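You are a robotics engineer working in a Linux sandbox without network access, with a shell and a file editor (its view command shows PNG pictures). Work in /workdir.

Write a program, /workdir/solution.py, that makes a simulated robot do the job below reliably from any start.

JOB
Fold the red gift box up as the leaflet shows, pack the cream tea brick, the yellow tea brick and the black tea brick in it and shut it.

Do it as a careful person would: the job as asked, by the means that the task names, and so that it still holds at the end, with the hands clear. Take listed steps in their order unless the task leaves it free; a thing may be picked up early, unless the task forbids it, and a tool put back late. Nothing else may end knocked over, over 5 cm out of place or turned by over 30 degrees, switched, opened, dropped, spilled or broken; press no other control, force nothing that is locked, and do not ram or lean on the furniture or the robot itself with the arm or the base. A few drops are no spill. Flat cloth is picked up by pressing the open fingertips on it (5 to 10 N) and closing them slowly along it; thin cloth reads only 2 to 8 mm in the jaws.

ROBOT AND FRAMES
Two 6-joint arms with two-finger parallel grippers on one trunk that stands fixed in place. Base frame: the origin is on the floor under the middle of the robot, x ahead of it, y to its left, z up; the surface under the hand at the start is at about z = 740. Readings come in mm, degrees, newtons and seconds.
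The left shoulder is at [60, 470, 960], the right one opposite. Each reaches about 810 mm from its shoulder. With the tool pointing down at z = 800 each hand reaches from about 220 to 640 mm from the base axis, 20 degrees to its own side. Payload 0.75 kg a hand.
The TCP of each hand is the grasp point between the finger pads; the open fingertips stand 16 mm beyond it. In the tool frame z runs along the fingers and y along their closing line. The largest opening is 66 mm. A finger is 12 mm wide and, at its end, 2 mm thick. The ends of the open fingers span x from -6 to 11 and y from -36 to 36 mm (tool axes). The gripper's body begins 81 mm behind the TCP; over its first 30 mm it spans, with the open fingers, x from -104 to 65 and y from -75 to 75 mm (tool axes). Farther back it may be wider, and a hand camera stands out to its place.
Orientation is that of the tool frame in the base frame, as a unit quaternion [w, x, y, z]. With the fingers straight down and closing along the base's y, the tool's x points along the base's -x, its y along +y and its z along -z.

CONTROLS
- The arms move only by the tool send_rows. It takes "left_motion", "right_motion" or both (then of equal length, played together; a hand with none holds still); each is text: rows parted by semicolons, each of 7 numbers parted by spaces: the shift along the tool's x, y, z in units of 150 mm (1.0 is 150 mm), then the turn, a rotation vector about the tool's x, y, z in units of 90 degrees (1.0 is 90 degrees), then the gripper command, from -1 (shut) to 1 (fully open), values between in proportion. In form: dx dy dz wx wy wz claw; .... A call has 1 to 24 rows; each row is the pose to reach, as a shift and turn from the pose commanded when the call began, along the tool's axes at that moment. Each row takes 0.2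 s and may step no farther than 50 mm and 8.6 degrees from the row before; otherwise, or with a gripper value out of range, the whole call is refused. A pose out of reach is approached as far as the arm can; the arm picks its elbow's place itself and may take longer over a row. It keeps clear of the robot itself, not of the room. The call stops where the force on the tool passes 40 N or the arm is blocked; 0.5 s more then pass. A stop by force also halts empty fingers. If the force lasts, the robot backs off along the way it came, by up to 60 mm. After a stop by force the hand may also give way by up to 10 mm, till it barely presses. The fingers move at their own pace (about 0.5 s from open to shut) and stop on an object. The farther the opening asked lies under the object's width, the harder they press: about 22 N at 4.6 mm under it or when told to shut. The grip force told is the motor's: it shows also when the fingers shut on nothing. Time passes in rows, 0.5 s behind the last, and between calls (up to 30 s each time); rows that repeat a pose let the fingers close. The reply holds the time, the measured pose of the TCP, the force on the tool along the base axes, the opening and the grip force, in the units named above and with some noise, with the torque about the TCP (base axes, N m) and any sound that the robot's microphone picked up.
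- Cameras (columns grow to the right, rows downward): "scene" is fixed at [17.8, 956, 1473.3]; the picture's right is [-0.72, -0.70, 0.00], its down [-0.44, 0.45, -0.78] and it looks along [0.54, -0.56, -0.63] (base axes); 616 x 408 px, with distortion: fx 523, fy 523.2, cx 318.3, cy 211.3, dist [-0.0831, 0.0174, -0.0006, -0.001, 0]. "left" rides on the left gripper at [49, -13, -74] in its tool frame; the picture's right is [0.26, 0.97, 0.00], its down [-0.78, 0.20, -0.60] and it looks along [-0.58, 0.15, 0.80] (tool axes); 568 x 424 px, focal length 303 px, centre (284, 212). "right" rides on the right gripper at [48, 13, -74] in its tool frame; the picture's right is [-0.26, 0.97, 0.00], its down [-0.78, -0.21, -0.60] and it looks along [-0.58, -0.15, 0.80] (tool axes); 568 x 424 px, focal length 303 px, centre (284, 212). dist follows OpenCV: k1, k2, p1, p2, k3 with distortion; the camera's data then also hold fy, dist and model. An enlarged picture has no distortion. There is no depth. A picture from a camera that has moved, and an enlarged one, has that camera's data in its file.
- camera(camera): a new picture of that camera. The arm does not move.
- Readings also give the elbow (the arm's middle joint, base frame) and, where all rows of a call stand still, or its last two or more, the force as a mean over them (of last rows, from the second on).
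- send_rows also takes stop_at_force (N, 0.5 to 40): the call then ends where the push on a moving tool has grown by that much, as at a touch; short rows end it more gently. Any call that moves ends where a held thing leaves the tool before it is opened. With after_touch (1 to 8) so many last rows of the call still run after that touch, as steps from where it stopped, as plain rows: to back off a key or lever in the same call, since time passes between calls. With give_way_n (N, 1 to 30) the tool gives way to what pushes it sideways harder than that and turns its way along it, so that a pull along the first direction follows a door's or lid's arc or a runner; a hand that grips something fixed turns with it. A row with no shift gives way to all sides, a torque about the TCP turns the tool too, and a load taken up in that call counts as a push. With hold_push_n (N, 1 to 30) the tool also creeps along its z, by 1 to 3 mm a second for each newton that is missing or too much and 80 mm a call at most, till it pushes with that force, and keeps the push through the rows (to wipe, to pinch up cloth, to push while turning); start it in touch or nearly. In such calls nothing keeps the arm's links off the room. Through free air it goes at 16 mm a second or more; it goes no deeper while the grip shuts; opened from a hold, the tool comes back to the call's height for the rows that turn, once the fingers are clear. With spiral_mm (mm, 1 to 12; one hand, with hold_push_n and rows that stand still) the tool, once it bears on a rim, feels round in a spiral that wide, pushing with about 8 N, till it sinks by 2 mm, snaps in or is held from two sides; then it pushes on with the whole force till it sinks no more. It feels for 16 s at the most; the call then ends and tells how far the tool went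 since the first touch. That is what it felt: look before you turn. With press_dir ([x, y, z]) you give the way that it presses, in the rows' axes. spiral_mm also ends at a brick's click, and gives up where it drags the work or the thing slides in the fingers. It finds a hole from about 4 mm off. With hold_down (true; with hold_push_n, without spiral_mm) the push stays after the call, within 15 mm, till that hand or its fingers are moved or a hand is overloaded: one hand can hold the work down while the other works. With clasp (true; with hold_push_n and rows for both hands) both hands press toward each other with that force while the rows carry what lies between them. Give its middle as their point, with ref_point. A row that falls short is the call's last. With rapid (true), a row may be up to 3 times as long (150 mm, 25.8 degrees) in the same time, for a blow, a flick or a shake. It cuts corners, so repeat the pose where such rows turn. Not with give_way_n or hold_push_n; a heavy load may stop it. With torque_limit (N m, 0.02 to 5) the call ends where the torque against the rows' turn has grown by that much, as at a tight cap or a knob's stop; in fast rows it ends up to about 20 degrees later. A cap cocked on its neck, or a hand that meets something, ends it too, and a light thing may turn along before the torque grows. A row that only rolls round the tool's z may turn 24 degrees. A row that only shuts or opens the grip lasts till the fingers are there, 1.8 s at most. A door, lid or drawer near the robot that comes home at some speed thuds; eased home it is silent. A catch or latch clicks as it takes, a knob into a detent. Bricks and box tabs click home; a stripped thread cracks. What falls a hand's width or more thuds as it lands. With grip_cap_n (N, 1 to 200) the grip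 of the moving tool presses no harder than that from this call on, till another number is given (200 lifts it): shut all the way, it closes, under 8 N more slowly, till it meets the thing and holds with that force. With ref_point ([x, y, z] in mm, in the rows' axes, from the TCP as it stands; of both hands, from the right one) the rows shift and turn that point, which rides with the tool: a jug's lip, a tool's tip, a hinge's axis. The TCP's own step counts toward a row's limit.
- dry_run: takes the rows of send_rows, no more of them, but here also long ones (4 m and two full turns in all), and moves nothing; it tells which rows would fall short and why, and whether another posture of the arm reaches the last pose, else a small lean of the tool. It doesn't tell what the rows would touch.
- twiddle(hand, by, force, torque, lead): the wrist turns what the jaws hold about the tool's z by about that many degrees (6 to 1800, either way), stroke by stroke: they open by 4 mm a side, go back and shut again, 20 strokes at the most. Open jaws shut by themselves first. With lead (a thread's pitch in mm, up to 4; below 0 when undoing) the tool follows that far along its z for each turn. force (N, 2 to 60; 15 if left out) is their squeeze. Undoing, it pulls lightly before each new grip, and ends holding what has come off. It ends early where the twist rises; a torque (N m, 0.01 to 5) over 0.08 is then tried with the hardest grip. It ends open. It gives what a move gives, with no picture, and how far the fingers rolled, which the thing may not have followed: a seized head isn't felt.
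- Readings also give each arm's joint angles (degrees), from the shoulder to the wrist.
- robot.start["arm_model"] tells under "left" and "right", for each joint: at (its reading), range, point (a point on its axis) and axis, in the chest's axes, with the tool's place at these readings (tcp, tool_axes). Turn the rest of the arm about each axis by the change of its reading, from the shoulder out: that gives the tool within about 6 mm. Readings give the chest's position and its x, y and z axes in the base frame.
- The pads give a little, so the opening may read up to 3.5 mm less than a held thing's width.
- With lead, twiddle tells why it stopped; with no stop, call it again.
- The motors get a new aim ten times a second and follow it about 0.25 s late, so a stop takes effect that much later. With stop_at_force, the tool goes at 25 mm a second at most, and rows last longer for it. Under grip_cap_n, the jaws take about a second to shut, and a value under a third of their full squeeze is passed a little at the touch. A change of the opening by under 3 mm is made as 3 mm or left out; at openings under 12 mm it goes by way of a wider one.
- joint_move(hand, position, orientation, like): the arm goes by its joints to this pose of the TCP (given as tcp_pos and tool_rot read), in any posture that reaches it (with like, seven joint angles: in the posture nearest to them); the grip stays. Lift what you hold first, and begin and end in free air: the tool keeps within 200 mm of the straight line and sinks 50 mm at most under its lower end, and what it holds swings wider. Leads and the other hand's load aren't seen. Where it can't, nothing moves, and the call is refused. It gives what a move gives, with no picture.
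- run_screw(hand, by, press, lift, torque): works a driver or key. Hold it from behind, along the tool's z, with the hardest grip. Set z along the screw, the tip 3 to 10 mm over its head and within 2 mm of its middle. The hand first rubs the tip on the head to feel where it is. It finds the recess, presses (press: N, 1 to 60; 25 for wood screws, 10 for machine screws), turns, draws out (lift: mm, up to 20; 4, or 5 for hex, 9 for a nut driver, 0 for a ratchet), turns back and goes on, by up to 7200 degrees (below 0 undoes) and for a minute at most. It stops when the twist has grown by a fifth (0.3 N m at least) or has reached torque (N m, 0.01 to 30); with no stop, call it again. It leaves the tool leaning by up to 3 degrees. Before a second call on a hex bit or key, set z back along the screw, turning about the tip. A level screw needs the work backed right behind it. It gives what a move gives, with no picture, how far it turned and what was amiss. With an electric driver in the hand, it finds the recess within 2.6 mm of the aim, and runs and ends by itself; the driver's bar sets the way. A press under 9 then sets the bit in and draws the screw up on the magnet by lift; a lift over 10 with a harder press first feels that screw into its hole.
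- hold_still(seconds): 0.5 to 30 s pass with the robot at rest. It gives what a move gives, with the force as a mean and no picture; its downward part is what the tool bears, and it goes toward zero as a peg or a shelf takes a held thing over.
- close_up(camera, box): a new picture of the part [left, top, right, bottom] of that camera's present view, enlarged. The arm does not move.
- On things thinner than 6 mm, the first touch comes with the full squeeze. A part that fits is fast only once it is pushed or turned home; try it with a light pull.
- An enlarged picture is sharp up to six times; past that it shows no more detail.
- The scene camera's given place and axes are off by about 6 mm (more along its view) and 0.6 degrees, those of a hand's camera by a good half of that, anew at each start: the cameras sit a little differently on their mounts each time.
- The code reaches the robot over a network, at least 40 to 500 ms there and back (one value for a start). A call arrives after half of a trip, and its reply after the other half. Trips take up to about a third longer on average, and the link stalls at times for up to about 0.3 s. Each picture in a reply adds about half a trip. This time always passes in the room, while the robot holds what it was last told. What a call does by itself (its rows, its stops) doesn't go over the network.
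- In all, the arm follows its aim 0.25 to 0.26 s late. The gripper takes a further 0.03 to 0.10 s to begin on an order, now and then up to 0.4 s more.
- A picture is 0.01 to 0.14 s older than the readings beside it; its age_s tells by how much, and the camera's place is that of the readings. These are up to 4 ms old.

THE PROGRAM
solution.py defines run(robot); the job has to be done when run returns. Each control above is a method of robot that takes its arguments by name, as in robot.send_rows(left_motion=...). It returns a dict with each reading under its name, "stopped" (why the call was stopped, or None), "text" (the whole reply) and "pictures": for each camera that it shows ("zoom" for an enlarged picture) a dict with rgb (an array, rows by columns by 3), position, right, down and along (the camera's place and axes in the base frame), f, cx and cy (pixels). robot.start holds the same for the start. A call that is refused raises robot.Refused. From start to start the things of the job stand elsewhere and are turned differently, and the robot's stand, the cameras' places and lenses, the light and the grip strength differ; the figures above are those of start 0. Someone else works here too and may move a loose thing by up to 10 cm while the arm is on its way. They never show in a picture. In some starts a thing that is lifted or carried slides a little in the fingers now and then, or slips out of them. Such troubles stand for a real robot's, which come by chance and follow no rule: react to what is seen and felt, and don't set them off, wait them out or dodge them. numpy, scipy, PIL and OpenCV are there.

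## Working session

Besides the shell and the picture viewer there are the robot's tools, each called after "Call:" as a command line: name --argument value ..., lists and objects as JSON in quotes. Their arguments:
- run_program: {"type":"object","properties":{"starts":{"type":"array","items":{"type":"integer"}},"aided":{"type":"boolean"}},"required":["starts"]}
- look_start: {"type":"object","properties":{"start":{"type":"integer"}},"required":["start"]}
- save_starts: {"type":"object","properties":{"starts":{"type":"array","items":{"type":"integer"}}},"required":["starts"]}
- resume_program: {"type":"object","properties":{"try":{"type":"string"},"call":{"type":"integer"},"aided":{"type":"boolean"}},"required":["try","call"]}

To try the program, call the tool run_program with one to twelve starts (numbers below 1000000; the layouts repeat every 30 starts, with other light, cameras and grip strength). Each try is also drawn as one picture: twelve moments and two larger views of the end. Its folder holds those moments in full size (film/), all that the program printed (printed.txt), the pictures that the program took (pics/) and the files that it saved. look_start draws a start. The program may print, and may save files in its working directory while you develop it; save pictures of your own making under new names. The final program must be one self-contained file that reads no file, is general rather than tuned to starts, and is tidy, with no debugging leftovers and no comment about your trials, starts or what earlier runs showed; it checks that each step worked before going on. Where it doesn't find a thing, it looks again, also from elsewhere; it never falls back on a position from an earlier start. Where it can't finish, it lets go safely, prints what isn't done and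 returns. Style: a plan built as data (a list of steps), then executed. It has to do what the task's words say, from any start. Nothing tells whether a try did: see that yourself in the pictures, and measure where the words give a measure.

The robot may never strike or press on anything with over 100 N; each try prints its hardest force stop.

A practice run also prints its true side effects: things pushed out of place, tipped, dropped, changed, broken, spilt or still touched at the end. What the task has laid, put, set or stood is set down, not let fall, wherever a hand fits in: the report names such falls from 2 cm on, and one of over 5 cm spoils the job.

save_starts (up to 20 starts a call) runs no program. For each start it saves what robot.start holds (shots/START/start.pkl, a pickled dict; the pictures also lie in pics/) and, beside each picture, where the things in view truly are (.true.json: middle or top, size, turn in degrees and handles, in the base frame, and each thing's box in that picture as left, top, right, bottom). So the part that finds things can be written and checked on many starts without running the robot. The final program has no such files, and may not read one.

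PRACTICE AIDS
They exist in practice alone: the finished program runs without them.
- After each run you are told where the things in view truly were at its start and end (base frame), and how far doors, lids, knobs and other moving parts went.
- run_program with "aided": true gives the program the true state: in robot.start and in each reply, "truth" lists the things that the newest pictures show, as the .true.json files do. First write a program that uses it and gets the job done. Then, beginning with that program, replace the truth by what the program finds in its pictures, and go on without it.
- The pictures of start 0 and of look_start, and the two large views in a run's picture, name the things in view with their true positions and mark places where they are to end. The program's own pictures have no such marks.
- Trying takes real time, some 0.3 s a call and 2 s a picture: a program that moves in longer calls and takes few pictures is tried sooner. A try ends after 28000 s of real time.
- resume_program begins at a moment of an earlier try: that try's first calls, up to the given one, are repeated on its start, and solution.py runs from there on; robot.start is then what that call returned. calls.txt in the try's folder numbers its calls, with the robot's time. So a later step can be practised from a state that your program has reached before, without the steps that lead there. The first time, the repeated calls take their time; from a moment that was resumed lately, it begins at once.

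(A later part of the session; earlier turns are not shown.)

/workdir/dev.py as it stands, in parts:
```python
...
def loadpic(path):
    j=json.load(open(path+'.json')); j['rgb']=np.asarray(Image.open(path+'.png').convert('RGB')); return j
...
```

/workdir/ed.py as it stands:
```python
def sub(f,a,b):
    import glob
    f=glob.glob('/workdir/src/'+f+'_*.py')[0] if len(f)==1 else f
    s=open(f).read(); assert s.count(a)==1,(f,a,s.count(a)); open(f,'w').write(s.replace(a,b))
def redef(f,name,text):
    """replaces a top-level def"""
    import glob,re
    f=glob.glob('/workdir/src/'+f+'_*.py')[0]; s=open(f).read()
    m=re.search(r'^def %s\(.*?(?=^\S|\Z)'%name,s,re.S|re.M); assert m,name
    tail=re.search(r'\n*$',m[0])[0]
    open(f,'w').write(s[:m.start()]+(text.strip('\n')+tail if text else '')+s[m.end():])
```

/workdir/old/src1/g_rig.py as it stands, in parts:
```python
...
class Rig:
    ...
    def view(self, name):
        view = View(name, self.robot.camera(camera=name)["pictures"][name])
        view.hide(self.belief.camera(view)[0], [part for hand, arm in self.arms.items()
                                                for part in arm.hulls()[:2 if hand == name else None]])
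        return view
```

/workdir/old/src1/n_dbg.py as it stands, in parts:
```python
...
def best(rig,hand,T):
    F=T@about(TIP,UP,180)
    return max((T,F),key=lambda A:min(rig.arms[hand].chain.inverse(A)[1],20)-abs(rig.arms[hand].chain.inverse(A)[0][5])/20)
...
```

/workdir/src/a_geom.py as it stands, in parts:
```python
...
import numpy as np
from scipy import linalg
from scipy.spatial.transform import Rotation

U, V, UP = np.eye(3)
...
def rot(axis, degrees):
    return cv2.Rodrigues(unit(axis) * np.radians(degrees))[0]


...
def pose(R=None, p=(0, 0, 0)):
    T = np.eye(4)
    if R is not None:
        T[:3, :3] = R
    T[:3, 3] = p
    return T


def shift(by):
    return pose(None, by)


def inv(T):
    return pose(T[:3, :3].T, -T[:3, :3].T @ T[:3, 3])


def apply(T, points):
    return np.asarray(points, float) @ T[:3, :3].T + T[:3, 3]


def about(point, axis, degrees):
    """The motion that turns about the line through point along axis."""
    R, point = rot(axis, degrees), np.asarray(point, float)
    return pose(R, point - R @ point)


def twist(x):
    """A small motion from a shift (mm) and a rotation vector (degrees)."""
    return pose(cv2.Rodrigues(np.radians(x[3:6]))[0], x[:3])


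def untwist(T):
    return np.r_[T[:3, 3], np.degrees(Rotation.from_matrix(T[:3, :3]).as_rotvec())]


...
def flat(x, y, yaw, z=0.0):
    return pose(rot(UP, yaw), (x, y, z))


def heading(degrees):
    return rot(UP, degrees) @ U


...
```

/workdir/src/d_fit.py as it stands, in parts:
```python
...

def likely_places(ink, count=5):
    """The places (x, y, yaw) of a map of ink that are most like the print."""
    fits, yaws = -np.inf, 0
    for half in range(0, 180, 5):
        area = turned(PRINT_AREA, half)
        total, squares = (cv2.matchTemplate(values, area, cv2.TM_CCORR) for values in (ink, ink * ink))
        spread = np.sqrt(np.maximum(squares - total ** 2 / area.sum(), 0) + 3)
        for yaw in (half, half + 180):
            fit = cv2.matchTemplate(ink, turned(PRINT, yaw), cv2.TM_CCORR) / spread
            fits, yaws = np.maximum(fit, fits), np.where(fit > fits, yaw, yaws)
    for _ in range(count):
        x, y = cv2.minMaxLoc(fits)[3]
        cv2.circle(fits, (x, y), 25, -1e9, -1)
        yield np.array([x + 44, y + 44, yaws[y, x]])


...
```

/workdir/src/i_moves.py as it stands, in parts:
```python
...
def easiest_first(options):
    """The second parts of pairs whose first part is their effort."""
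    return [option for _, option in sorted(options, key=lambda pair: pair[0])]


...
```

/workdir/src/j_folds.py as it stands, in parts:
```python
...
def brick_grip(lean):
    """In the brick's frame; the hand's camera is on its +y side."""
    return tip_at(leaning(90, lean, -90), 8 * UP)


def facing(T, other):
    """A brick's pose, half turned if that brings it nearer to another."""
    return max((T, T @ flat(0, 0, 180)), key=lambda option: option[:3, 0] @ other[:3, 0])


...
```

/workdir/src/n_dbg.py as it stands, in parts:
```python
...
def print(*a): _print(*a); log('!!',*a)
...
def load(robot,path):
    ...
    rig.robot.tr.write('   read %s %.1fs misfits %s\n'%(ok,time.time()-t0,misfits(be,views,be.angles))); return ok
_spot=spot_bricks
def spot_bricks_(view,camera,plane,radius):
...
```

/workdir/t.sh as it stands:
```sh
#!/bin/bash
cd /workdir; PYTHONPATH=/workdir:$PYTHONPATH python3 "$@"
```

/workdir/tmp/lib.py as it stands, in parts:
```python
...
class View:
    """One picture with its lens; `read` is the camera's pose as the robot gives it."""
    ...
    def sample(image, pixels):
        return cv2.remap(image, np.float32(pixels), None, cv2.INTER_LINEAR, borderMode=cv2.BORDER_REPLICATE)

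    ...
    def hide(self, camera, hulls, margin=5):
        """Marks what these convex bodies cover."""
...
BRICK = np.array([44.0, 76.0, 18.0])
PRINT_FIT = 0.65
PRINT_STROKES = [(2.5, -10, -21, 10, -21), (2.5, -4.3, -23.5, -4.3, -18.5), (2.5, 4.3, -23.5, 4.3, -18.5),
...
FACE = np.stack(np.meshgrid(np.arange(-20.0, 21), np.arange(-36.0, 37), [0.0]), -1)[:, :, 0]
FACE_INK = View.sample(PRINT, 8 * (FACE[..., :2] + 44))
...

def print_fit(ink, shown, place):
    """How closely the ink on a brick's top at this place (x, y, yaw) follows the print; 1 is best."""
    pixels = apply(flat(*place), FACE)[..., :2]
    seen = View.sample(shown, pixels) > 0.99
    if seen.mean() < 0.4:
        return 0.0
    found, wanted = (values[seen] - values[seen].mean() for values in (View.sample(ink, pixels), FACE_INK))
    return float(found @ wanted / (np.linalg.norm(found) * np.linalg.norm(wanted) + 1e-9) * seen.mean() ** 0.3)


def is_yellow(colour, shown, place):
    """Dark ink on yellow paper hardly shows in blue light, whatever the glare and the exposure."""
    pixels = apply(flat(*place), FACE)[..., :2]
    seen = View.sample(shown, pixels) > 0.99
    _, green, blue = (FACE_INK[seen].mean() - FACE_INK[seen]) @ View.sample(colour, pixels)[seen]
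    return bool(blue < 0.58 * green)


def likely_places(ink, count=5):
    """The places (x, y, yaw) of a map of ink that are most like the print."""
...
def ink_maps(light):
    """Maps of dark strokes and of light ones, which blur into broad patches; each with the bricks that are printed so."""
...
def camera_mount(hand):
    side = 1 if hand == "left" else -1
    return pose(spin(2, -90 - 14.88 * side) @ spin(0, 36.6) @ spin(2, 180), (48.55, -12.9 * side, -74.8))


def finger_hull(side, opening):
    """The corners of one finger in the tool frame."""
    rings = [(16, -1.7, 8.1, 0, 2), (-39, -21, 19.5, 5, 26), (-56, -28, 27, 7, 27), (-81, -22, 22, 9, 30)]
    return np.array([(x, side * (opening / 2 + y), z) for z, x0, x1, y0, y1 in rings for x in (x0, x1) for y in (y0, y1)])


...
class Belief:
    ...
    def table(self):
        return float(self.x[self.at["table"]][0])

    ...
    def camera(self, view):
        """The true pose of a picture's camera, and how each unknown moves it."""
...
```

View /workdir/tmp/a.png

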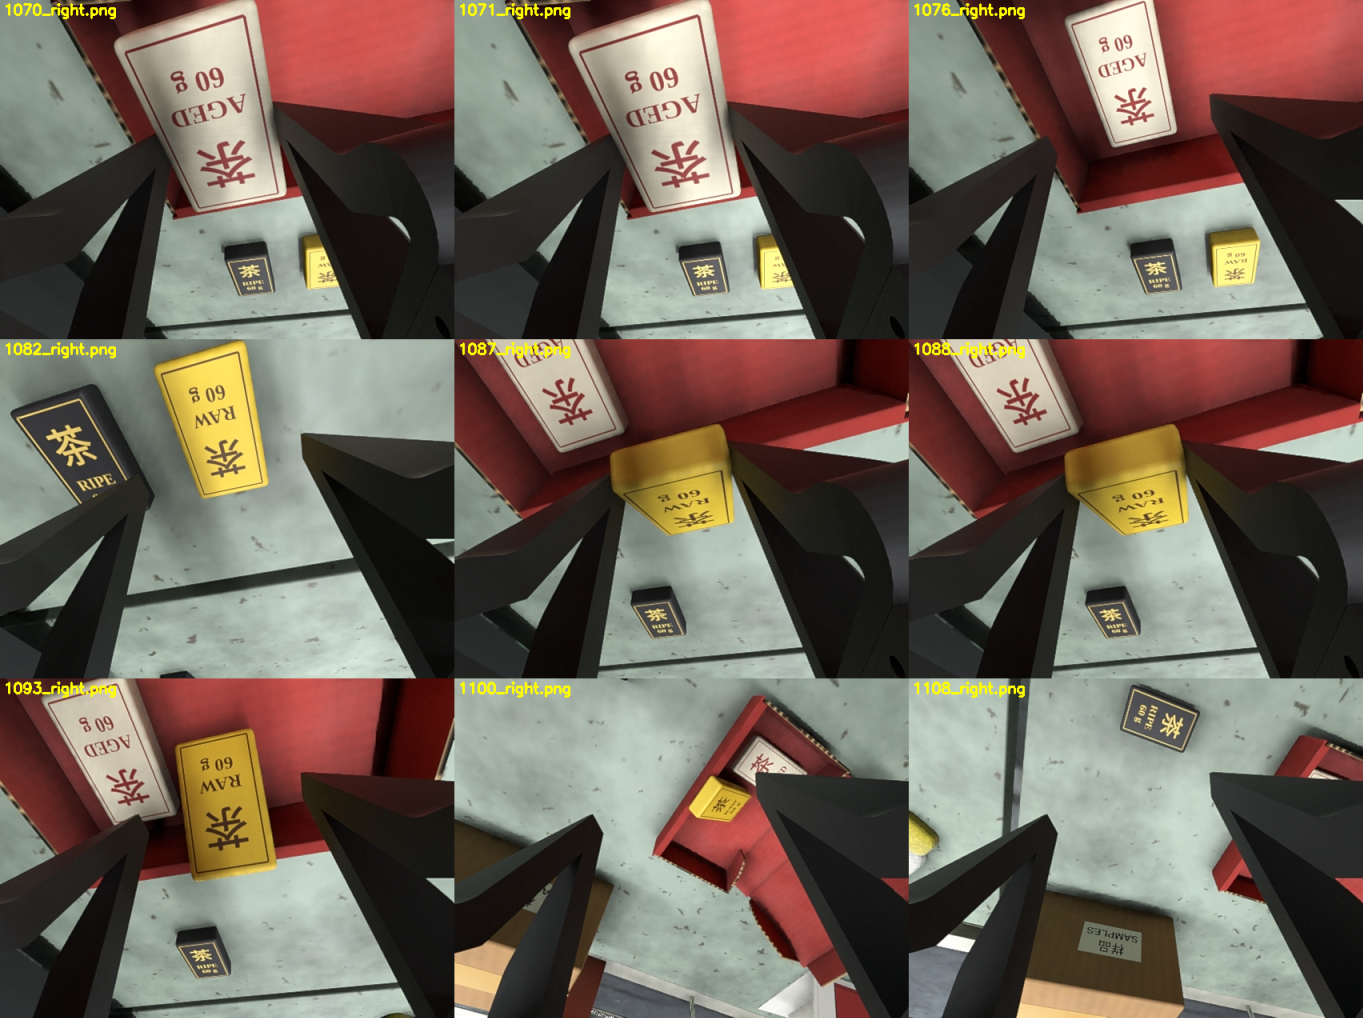

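```bash
cd /workdir && grep -E "brick" runs/1[0-2][0-9]_start*/printed.txt | grep -v "Not done" | grep -v nowhere | cut -c1-170 | sed 's/printed.txt//' ; sed -n 1008,1030p runs/126_start73/calls.txt | tr '\n' ';'; cat src/c_view.py; for f in runs/1[0-2][0-9]_start*/trace.txt; do grep -A1 "grip_as_seen" $f | grep "spot" ; done | cut -c1-90 | awk '{print $2}' | sort | uniq -c
```

```text
runs/105_start27/:lay the first brick aside: the right hand does not hold what it should (opening 0 mm)
runs/105_start27/:lay the first brick aside: a hand fell short of its pose
runs/105_start27/:lay the first brick aside: a hand fell short of its pose
runs/105_start27/:lay the first brick aside: a hand fell short of its pose
runs/105_start27/:lay the first brick aside: a hand fell short of its pose
runs/105_start27/:lay the first brick aside: a hand fell short of its pose
runs/106_start27/:lay the third brick aside: a hand fell short of its pose
runs/106_start27/:lay the third brick aside: a hand fell short of its pose
runs/112_start46/:lay the first brick aside: the right hand does not hold what it should (opening 0 mm)
runs/112_start46/:pack the cream brick: the right hand does not hold what it should (opening 0 mm)
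runs/112_start46/:pack the yellow brick: the right hand does not hold what it should (opening 0 mm)
runs/112_start48/:lay the first brick aside: the right hand does not hold what it should (opening 0 mm)
runs/114_start14/:lay the first brick aside: the right hand does not hold what it should (opening 0 mm)
runs/115_start41/:lay the third brick aside: stopped in row 12 (left hand): the force on the tool passed its limit at 40 N (the readings are from after the sto
runs/120_start84/:lay the first brick aside: the right hand does not hold what it should (opening 0 mm)
runs/120_start84/:lay the first brick aside: the right hand does not hold what it should (opening 0 mm)
runs/121_start36/:lay the second brick aside: the right hand does not hold what it should (opening 0 mm)
runs/121_start40/:lay the third brick aside: the right hand does not hold what it should (opening 0 mm)
runs/121_start40/:pack the black brick: the right hand does not hold what it should (opening 0 mm)
runs/121_start49/:pack the yellow brick: the right hand does not hold what it should (opening 0 mm)
runs/126_start70/:lay the third brick aside: the right hand does not hold what it should (opening 0 mm)
1008 1709.2 s send_rows;1009 1710.9 s send_rows;1010 1711.9 s send_rows;1011 1713.6 s send_rows;1012 1713.8 s camera;1013 1715.9 s send_rows;1014 1717.0 s send_rows;1015 1717.1 s dry_run;1016 1719.2 s send_rows;1017 1721.6 s send_rows;1018 1721.7 s camera;1019 1723.5 s send_rows;1020 1724.5 s send_rows;1021 1726.2 s send_rows;1022 1729.7 s send_rows;1023 1729.8 s camera;1024 1730.3 s camera;1025 1731.3 s send_rows;1026 1733.0 s send_rows;1027 1734.0 s send_rows;1028 1735.7 s send_rows;1029 1735.8 s camera;1030 1738.0 s send_rows;

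# ---------------------------------------------------------------- pictures

RED = 0.3                                       # the least redness of the box's faces


class View:
    """One picture with its lens; `read` is the camera's pose as the robot gives it."""

    def __init__(self, name, picture):
        self.name = name
        self.rgb = np.asarray(picture["rgb"])[..., :3]
        given = np.column_stack([picture["right"], picture["down"], picture["along"]])
        left, _, right = np.linalg.svd(given)
        self.read = pose(left @ right, picture["position"])
        self.f = np.array([picture["f"], picture.get("fy", picture["f"])], float)
        self.centre = np.array([picture["cx"], picture["cy"]], float) - 0.5
        self.dist = picture.get("dist")
        self.height, self.width = self.rgb.shape[:2]
        self.hidden = np.zeros((self.height, self.width), bool)
        self.smooth = cv2.GaussianBlur(self.rgb.astype(np.float32), (0, 0), 0.8)
        self.redness = (self.smooth[..., 0] - self.smooth[..., 1:].max(2)) / (self.smooth[..., 0] + 8)

    def project(self, points):
        """Pixels of points that are given in the camera's frame."""
        xy = points[..., :2] / np.maximum(points[..., 2:], 1.0)
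        if self.dist is not None:
            k1, k2, p1, p2, k3 = self.dist
            x, y = xy[..., 0], xy[..., 1]
            r2 = np.minimum(x * x + y * y, 1.5)
            gain = 1 + r2 * (k1 + r2 * (k2 + r2 * k3))
            xy = np.stack([x * gain + 2 * p1 * x * y + p2 * (r2 + 2 * x * x),
                           y * gain + p1 * (r2 + 2 * y * y) + 2 * p2 * x * y], -1)
        return xy * self.f + self.centre

    def shows(self, pixels, margin=2):
        x, y = pixels[..., 0], pixels[..., 1]
        inside = (x >= margin) & (x < self.width - 1 - margin) & (y >= margin) & (y < self.height - 1 - margin)
        return inside & ~self.hidden[np.clip(y, 0, self.height - 1).astype(int), np.clip(x, 0, self.width - 1).astype(int)]

    @staticmethod
    def sample(image, pixels):
        return cv2.remap(image, np.float32(pixels), None, cv2.INTER_LINEAR, borderMode=cv2.BORDER_REPLICATE)

    def chart(self, camera, plane, radius, cell):
        """The pixels of a square grid round the origin of a plane, and which of them are in sight."""
        steps = np.arange(-radius, radius + cell / 2, cell)
        grid = np.stack(np.meshgrid(steps, steps, [0.0]), -1)[:, :, 0]
        seen = apply(inv(camera) @ plane, grid)
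        pixels = self.project(seen)
        return pixels, self.shows(pixels) & (seen[..., 2] > 30)

    def hide(self, camera, hulls, margin=5):
        """Marks what these convex bodies cover."""
        mask = np.zeros(self.hidden.shape, np.uint8)
        for hull in hulls:
            seen = apply(inv(camera), hull)
            near, far = seen[seen[:, 2] < 8], seen[seen[:, 2] >= 8]
            cuts = [a + (b - a) * (8 - a[2]) / (b[2] - a[2]) for a in near for b in far]
            if len(far):
                pixels = np.clip(self.project(np.vstack([far] + cuts)), -20000, 20000)
                cv2.fillConvexPoly(mask, cv2.convexHull(np.int32(pixels)), 1)
        self.hidden |= cv2.dilate(mask, np.ones((2 * margin + 1,) * 2, np.uint8)) > 0
      2 black
      2 cream
      2 yellow
```

```bash
cd /workdir && for f in runs/1[0-2][0-9]_start*/trace.txt; do awk '/== 2[345] /,/== 26 /' $f | grep -E "carry|spot|lower|pick" | head -12 | sed -E 's/send<//' | cut -c1-130; done | head -40; cat dev.py | head -40
```

```text
1015 1709s allows<can_travel<carrying_plan | 
1018 1719s travel<pick r[-72 -204 51] lag[-2 2 0] w66.0 F[2 1 5 0] | 
1019 1719s spot<pick<move_brick | 
   spot cream [ 335. -278.] err [-6.  -1.5] 0; black [ 416. -282.] err [-5.  -1.5] 0
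1020 1721s pick<move_brick r[-72 -206 24] lag[-1 1 -0] w54.1 F[2 2 4 0] | 
1021 1722s pick<move_brick r[-73 -207 6] lag[0 2 -0] w54.1 F[2 2 6 0] | 
1022 1724s pick<move_brick r[-74 -208 5] lag[1 2 1] w43.5 F[-1 -2 5 14] | 
1023 1727s carry<move_brick r[-53 0 66] lag[1 3 1] w43.5 F[-9 -12 0 14] | 
   spot cream [353. -71.] err [-5.5 -2.9] -0
1026 1729s carry<move_brick r[-53 1 65] lag[1 1 -1] w43.5 F[1 3 3 14] | 
1027 1730s lower<move_brick r[-53 -1 9] lag[1 2 2] w43.5 F[2 2 3 14] | 
1030 1733s spot<let_loose<move_brick | 
890 1487s allows<can_travel<carrying_plan | 
893 1497s travel<pick r[ -1 -203 52] lag[0 2 -0] w65.9 F[4 2 4 0] | 
894 1497s spot<pick<move_brick | 
   spot cream [ 414. -274.] err [1.  4.5] 1; black [ 336. -274.] err [0.5 3.5] 0; yellow [ 491. -278.] err [1.  4.5] 1
895 1499s pick<move_brick r[ -1 -203 26] lag[1 2 -1] w54.2 F[2 0 4 0] | 
896 1500s pick<move_brick r[ 0 -203 8] lag[0 2 -1] w54.2 F[1 1 4 0] | 
897 1501s pick<move_brick r[ 0 -203 7] lag[0 2 -0] w43.4 F[5 3 8 16] | 
898 1505s carry<move_brick r[-53 0 69] lag[1 3 -2] w43.4 F[-9 -12 0 15] | 
   spot cream [351. -74.] err [1.3 3.7] 0
901 1506s carry<move_brick r[-52 0 66] lag[0 1 -2] w43.4 F[9 10 -2 16] | 
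902 1508s lower<move_brick r[-51 -2 10] lag[-1 2 1] w43.4 F[1 3 6 15] | 
905 1511s spot<let_loose<move_brick | 
# offline helpers
import json,pickle,glob,os,sys
from PIL import Image
for f in sorted(glob.glob('/workdir/src/[a-m]_*.py')): exec(open(f).read())
def loadpic(path):
    j=json.load(open(path+'.json')); j['rgb']=np.asarray(Image.open(path+'.png').convert('RGB')); return j
def lastrun(): return sorted(glob.glob('/workdir/runs/*'))[-1]
def mosaic(ims,cols,out='/workdir/tmp/a.png',scale=1):
    h=max(i.shape[0] for i in ims); w=max(i.shape[1] for i in ims)
    W=np.zeros((h*((len(ims)+cols-1)//cols),w*cols,3),'uint8')
    for k,i in enumerate(ims):
        if i.ndim==2: i=np.dstack([i]*3)
        W[h*(k//cols):h*(k//cols)+i.shape[0],w*(k%cols):w*(k%cols)+i.shape[1]]=i
    if scale!=1: W=cv2.resize(W,None,fx=scale,fy=scale,interpolation=cv2.INTER_AREA if scale<1 else cv2.INTER_CUBIC)
    Image.fromarray(W).save(out)
np.set_printoptions(precision=2,suppress=True,linewidth=170)
```

```bash
cd /workdir && sed -n 28,112p src/a_geom.py; cat runs/126_start73/pics/1100_right.json
```

```text
# ---------------------------------------------------------------- rigid poses

def unit(v):
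    v = np.asarray(v, float)
    return v / np.linalg.norm(v)


def rot(axis, degrees):
    return cv2.Rodrigues(unit(axis) * np.radians(degrees))[0]


def spin(axis, degrees):
    """A turn about the x (0), y (1) or z (2) axis."""
    c, s = np.cos(np.radians(degrees)), np.sin(np.radians(degrees))
    i, j = (axis + 1) % 3, (axis + 2) % 3
    R = np.eye(3)
    R[i, i], R[i, j], R[j, i], R[j, j] = c, -s, s, c
    return R


def pose(R=None, p=(0, 0, 0)):
    T = np.eye(4)
    if R is not None:
        T[:3, :3] = R
    T[:3, 3] = p
    return T


def shift(by):
    return pose(None, by)


def inv(T):
    return pose(T[:3, :3].T, -T[:3, :3].T @ T[:3, 3])


def apply(T, points):
    return np.asarray(points, float) @ T[:3, :3].T + T[:3, 3]


def about(point, axis, degrees):
    """The motion that turns about the line through point along axis."""
    R, point = rot(axis, degrees), np.asarray(point, float)
    return pose(R, point - R @ point)


def twist(x):
    """A small motion from a shift (mm) and a rotation vector (degrees)."""
    return pose(cv2.Rodrigues(np.radians(x[3:6]))[0], x[:3])


def untwist(T):
    return np.r_[T[:3, 3], np.degrees(Rotation.from_matrix(T[:3, :3]).as_rotvec())]


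def blend(A, B, s):
    turn = Rotation.from_matrix(A[:3, :3].T @ B[:3, :3]).as_rotvec()
    return pose(A[:3, :3] @ Rotation.from_rotvec(s * turn).as_matrix(), (1 - s) * A[:3, 3] + s * B[:3, 3])


def axes(z, y):
    """Tool axes with the fingers along z that close, as nearly as may be, along y."""
    z = unit(z)
    x = unit(np.cross(y, z))
    return np.column_stack([x, np.cross(z, x), z])


def flat(x, y, yaw, z=0.0):
    return pose(rot(UP, yaw), (x, y, z))


def heading(degrees):
    return rot(UP, degrees) @ U


def bearing(v):
    return float(np.degrees(np.arctan2(v[1], v[0])))


def yaw_of(T):
    return bearing(T[:3, 0])


def wrap(degrees):
{"position": [334.4, -178.8, 1045.8], "right": [-0.5288, 0.8466, -0.0595], "down": [0.694, 0.4717, 0.5438], "along": [0.4885, 0.2463, -0.8371], "f": 303.4, "cx": 284.0, "cy": 212.0, "age_s": 0.043}
```

```bash
cd /workdir && python3 - <<'E'
from ed import *
sub('a','from scipy import linalg\n','from scipy import linalg, optimize\n')
sub('a','''def wrap(degrees):''','''def tilt_of(T):
    """By how many degrees a pose's z is off the vertical."""
    return float(np.degrees(np.arccos(min(abs(T[2, 2]), 1))))


def wrap(degrees):''')
redef('d','print_fit','''
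def face_pixels(top, eye):
    """Where a brick's top at this pose shows on a chart of the plane z = 0, which is seen from the eye."""
    points = apply(top, FACE)
    return (eye + (points - eye) * eye[2] / (eye[2] - points[..., 2:]))[..., :2]


def print_fit(ink, shown, pixels):
    """How closely the ink at these pixels of a brick's top follows the print; 1 is best."""
    seen = View.sample(shown, pixels) > 0.99
    if seen.mean() < 0.4:
        return 0.0
    found, wanted = (values[seen] - values[seen].mean() for values in (View.sample(ink, pixels), FACE_INK))
    return float(found @ wanted / (np.linalg.norm(found) * np.linalg.norm(wanted) + 1e-9) * seen.mean() ** 0.3)
''')
redef('d','is_yellow','''
def is_yellow(colour, shown, pixels):
    """Dark ink on yellow paper hardly shows in blue light, whatever the glare and the exposure."""
    seen = View.sample(shown, pixels) > 0.99
    _, green, blue = (FACE_INK[seen].mean() - FACE_INK[seen]) @ View.sample(colour, pixels)[seen]
    return bool(blue < 0.58 * green)
''')
redef('d','spot_bricks','''
def set_free(fit, top, eye):
    """The pose of a brick's top that fits best if it may also tilt and lie nearer or farther."""
    def varied(x):
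        return shift(x[2] * (eye - top[:3, 3]) / 30) @ top @ twist(np.r_[x[:2], 0, x[3:] * [5, 5, 2]])

    simplex = np.vstack([np.zeros(6), np.eye(6)])
    return varied(optimize.minimize(lambda x: -fit(varied(x)), np.zeros(6), method="Nelder-Mead",
                                    options={"initial_simplex": simplex, "xatol": 0.05, "maxfev": 400}).x)


def print_hits(view, camera, plane, radius, free):
    """Fit, colour and pose of each print on a plane; free ones need only be near it."""
    chart = plane @ shift((-radius - 44, -radius - 44, BRICK[2]))
    pixels, shown = view.chart(camera, plane @ shift(BRICK[2] * UP), radius + 44, 1.0)
    colour, shown, eye = view.sample(view.smooth, pixels), np.float32(shown), apply(inv(chart), camera[:3, 3])
    light = cv2.GaussianBlur(np.log(colour[..., 1] + 12), (0, 0), 0.6)
    steps = np.vstack([np.zeros(3), np.diag([0.5, 0.5, 1]), -np.diag([0.5, 0.5, 1])])
    for ink, names in ink_maps(light):
        def fit(top):
            return print_fit(ink, shown, face_pixels(top, eye))

        for place in likely_places((ink - cv2.blur(ink, (41, 41))) * shown):
            for _ in range(8):
                place = max(place + steps, key=lambda place: fit(flat(*place)))
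            top = flat(*place)
            if free and fit(top) > NEAR_FIT:
                top = set_free(fit, top, eye)
            if fit(top) > PRINT_FIT:
                yield fit(top), names[is_yellow(colour, shown, face_pixels(top, eye))], chart @ top @ shift(-BRICK[2] * UP)


def spot_bricks(view, camera, planes, radius, free=False):
    """The pose of each colour's brick, for those that lie on these planes within a radius of their origins."""
    found = {}
    hits = [(-fit, (name, T)) for plane in planes if apply(inv(plane), camera[:3, 3])[2] > 45
            for fit, name, T in print_hits(view, camera, plane, radius, free)]
    for name, T in easiest_first(hits):
        if all(np.linalg.norm((T - better)[:2, 3]) > 40 for better in found.values()):
            found.setdefault(name, T)
    return found
''')
sub('d','PRINT_FIT = 0.65','PRINT_FIT, NEAR_FIT = 0.65, 0.4')
E
cat > tmp/lean1.py <<'E'
from dev import *
import time
st=pickle.load(open(sorted(glob.glob('/workdir/shots/*/start.pkl'))[0],'rb'))
def getview(path,op=66):
    v=View('right',loadpic(path)); T=v.read@inv(camera_mount('right'))
    v.hide(v.read,[apply(T,finger_hull(s,op)) for s in (1,-1)]); return v,T
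def show(f): return '; '.join('%s %s tilt %.0f n%s'%(c,apply(T,9*UP).round(),tilt_of(T),T[:3,2].round(2)) for c,T in f.items())
if __name__=='__main__':
    d='/workdir/runs/126_start73/pics/'
    for n in (1070,1087):
        v,T=getview(d+'%d_right'%n,44); brick=T@inv(brick_grip(0))
        for tilt in (-60,-40,-20,0,20,40,60):
            t=time.time(); f=spot_bricks(v,v.read,[brick@about(8*UP,U,tilt)],35,True)
            print(n,tilt,'%.1fs'%(time.time()-t),[(c,(inv(brick)@B)[:3,3].round(1),untwist(inv(brick)@facing(B,brick))[3:].round()) for c,B in f.items()])
    for n in (1093,1100):
        v,T=getview(d+'%d_right'%n); mid=np.array([402,-91,767.])
        for tilt in (0,25,40,55):
          for h in (-30,-15,0,15,30):
            t=time.time(); f=spot_bricks(v,v.read,[shift(mid+h*UP)@about(9*UP,U,-tilt)],60,True)
            print(n,tilt,h,'%.1fs'%(time.time()-t),show(f))
E
./t.sh tmp/lean1.py
```

```text
1070 -60 0.4s []
1070 -40 0.4s []
1070 -20 0.5s [('cream', array([-1.5,  4.2,  1.9]), array([ 1., -2.,  0.]))]
1070 0 0.5s [('cream', array([-2.1,  3.7,  1.1]), array([ 1., -1., -0.]))]
1070 20 0.5s []
1070 40 0.4s []
1070 60 0.0s []
1087 -60 0.4s []
1087 -40 0.5s []
1087 -20 0.4s []
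1087 0 0.4s []
1087 20 0.4s []
1087 40 0.5s []
1087 60 0.0s []
1093 0 -30 0.3s cream [348. -56. 751.] tilt 2 n[-0.04 -0.01  1.  ]
1093 0 -15 0.4s cream [348. -56. 751.] tilt 2 n[-0.03 -0.02  1.  ]
1093 0 0 0.3s yellow [402. -87. 774.] tilt 38 n[0.02 0.61 0.79]
1093 0 15 0.3s yellow [402. -87. 773.] tilt 34 n[0.03 0.57 0.82]
1093 0 30 0.3s 
1093 25 -30 0.4s yellow [402. -87. 774.] tilt 40 n[0.03 0.64 0.76]; cream [348. -56. 751.] tilt 3 n[-0.05  0.01  1.  ]
1093 25 -15 0.4s yellow [401. -87. 774.] tilt 38 n[0.06 0.62 0.78]; cream [348. -56. 751.] tilt 3 n[-0.05 -0.    1.  ]
1093 25 0 0.4s yellow [402. -87. 774.] tilt 38 n[0.03 0.61 0.79]; cream [348. -56. 752.] tilt 2 n[-0.04 -0.02  1.  ]
1093 25 15 0.3s 
1093 25 30 0.4s 
1093 40 -30 0.4s yellow [402. -87. 774.] tilt 41 n[0.01 0.66 0.76]
1093 40 -15 0.4s yellow [402. -87. 774.] tilt 41 n[0.01 0.65 0.76]; cream [348. -56. 751.] tilt 2 n[-0.04  0.    1.  ]
1093 40 0 0.3s yellow [402. -87. 774.] tilt 40 n[0.02 0.64 0.77]; cream [348. -56. 751.] tilt 3 n[-0.05  0.01  1.  ]
1093 40 15 0.4s yellow [402. -87. 773.] tilt 37 n[0.03 0.61 0.79]; cream [348. -56. 750.] tilt 3 n[-0.05  0.01  1.  ]
1093 40 30 0.5s cream [341. -58. 751.] tilt 46 n[0.69 0.2  0.69]
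1093 55 -30 0.4s yellow [402. -92. 779.] tilt 68 n[-0.04  0.93  0.37]
1093 55 -15 0.4s yellow [402. -87. 774.] tilt 41 n[-0.01  0.65  0.76]
1093 55 0 0.4s yellow [402. -87. 774.] tilt 40 n[0.   0.64 0.77]
1093 55 15 0.4s yellow [402. -87. 774.] tilt 40 n[0.01 0.65 0.76]
1093 55 30 0.4s yellow [402. -87. 773.] tilt 39 n[0.02 0.63 0.77]
1100 0 -30 0.5s cream [355. -62. 743.] tilt 3 n[0.04 0.   1.  ]
1100 0 -15 0.5s cream [355. -64. 747.] tilt 3 n[0.05 0.03 1.  ]
1100 0 0 0.5s cream [355. -64. 746.] tilt 5 n[0.08 0.05 1.  ]
1100 0 15 0.5s cream [355. -60. 739.] tilt 7 n[ 0.05 -0.11  0.99]
1100 0 30 0.5s 
1100 25 -30 0.4s cream [357. -64. 746.] tilt 7 n[-0.11  0.07  0.99]
1100 25 -15 0.4s cream [356. -63. 744.] tilt 2 n[-0.03  0.03  1.  ]
1100 25 0 0.4s cream [355. -65. 747.] tilt 5 n[0.05 0.08 1.  ]
1100 25 15 0.5s cream [355. -65. 746.] tilt 8 n[0.06 0.12 0.99]
1100 25 30 0.5s 
1100 40 -30 0.5s yellow [412. -94. 772.] tilt 45 n[-0.03  0.7   0.71]
1100 40 -15 0.6s yellow [412. -93. 771.] tilt 45 n[-0.02  0.7   0.71]
1100 40 0 0.5s 
1100 40 15 0.4s 
1100 40 30 0.4s cream [355. -66. 748.] tilt 7 n[0.03 0.11 0.99]
1100 55 -30 0.4s 
1100 55 -15 0.4s 
1100 55 0 0.5s 
1100 55 15 0.4s 
1100 55 30 0.3s 
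```

```bash
cd /workdir && python3 - <<'E'
from ed import *
redef('d','spot_bricks','''
def spot_bricks(view, camera, planes, radius, free=False):
    """The pose of each colour's brick, for those that lie on these planes within a radius of their origins."""
    hits, found = [hit for plane in planes for hit in print_hits(view, camera, plane, radius, free)], {}
    if free:
        hits = [hit for _, _, T in hits for hit in print_hits(view, camera, T, 6, free)]
    for _, name, T in sorted(hits, key=lambda hit: -hit[0]):
        if all(np.linalg.norm((T - better)[:2, 3]) > 40 - 20 * free for better in found.values()):
            found.setdefault(name, T)
    return found


def slopes_round(middle):
    """Planes of which one is near any brick that leans on something at this point of the table."""
    return [shift(middle + 18 * UP) @ pose(rot(heading(way), tilt)) @ shift(level * UP)
            for tilt, levels in ((22, (-36, -12, 12, 36)), (47, (-60, -36, -12, 12, 36)))
            for way in range(0, 360, 45) for level in levels] + [shift(middle + 18 * UP)]
''')
sub('d','''    chart = plane @ shift((-radius - 44, -radius - 44, BRICK[2]))
''','''    chart = plane @ shift((-radius - 44, -radius - 44, BRICK[2]))
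''')
sub('d','''        for place in likely_places((ink - cv2.blur(ink, (41, 41))) * shown):''','''        for place in likely_places((ink - cv2.blur(ink, (41, 41))) * shown, min(radius // 12 + 1, 5) if eye[2] > 30 else 0):''')
sub('d','def likely_places(ink, count=5):','def likely_places(ink, count):')
E
sed -i 's/min(radius \/\/ 12 + 1, 5) if eye\[2\] > 30 else 0/min(int(radius) \/\/ 6, 5) * (eye[2] > 30)/' src/d_fit.py
cat > tmp/lean2.py <<'E'
from dev import *
import time
from multiprocessing import Pool
exec(open('/workdir/tmp/lean1.py').read().split("if __name__")[0].split('\n',1)[1])
cv2.setNumThreads(1)
d='/workdir/runs/126_start73/pics/'
def job(a):
    n,mid=a
    v,T=getview(d+'%d_right'%n); t=time.time(); f=spot_bricks(v,v.read,slopes_round(np.array(mid,float)),70,True)
    return '%s %s %.0fs %s'%(n,mid,time.time()-t,show(f))
if __name__=='__main__':
    print(os.cpu_count())
    with Pool(4) as p:
        for r in p.map(job,[(1093,(402,-100,740)),(1093,(350,-60,740)),(1100,(402,-100,740)),(1100,(440,-60,740)),(1108,(400,-250,740)),(1108,(600,-250,740)),(1076,(400,0,740)),(1082,(400,-275,740))]): print(r)
E
OMP_NUM_THREADS=1 ./t.sh tmp/lean2.py
```

```text
2
1093 (402, -100, 740) 80s yellow [401. -87. 774.] tilt 39 n[0.03 0.63 0.77]; cream [348. -56. 751.] tilt 3 n[-0.04 -0.02  1.  ]; black [ 321. -280.  741.] tilt 8 n[-0.09  0.11  0.99]
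1093 (350, -60, 740) 77s yellow [402. -87. 774.] tilt 40 n[0.03 0.64 0.77]; cream [348. -56. 751.] tilt 3 n[-0.05 -0.01  1.  ]
1100 (402, -100, 740) 104s cream [355. -65. 748.] tilt 5 n[0.03 0.08 1.  ]; yellow [411. -94. 773.] tilt 45 n[-0.02  0.71  0.71]
1100 (440, -60, 740) 79s cream [356. -65. 748.] tilt 5 n[-0.01  0.09  1.  ]; yellow [411. -94. 773.] tilt 45 n[-0.02  0.7   0.71]
1108 (400, -250, 740) 73s black [ 344. -287.  746.] tilt 7 n[0.05 0.12 0.99]
1108 (600, -250, 740) 57s 
1076 (400, 0, 740) 53s cream [354. -72. 754.] tilt 3 n[-0.04 -0.04  1.  ]
1082 (400, -275, 740) 54s yellow [ 416. -275.  751.] tilt 2 n[-0.01 -0.03  1.  ]; black [ 333. -277.  741.] tilt 3 n[0.02 0.04 1.  ]
```

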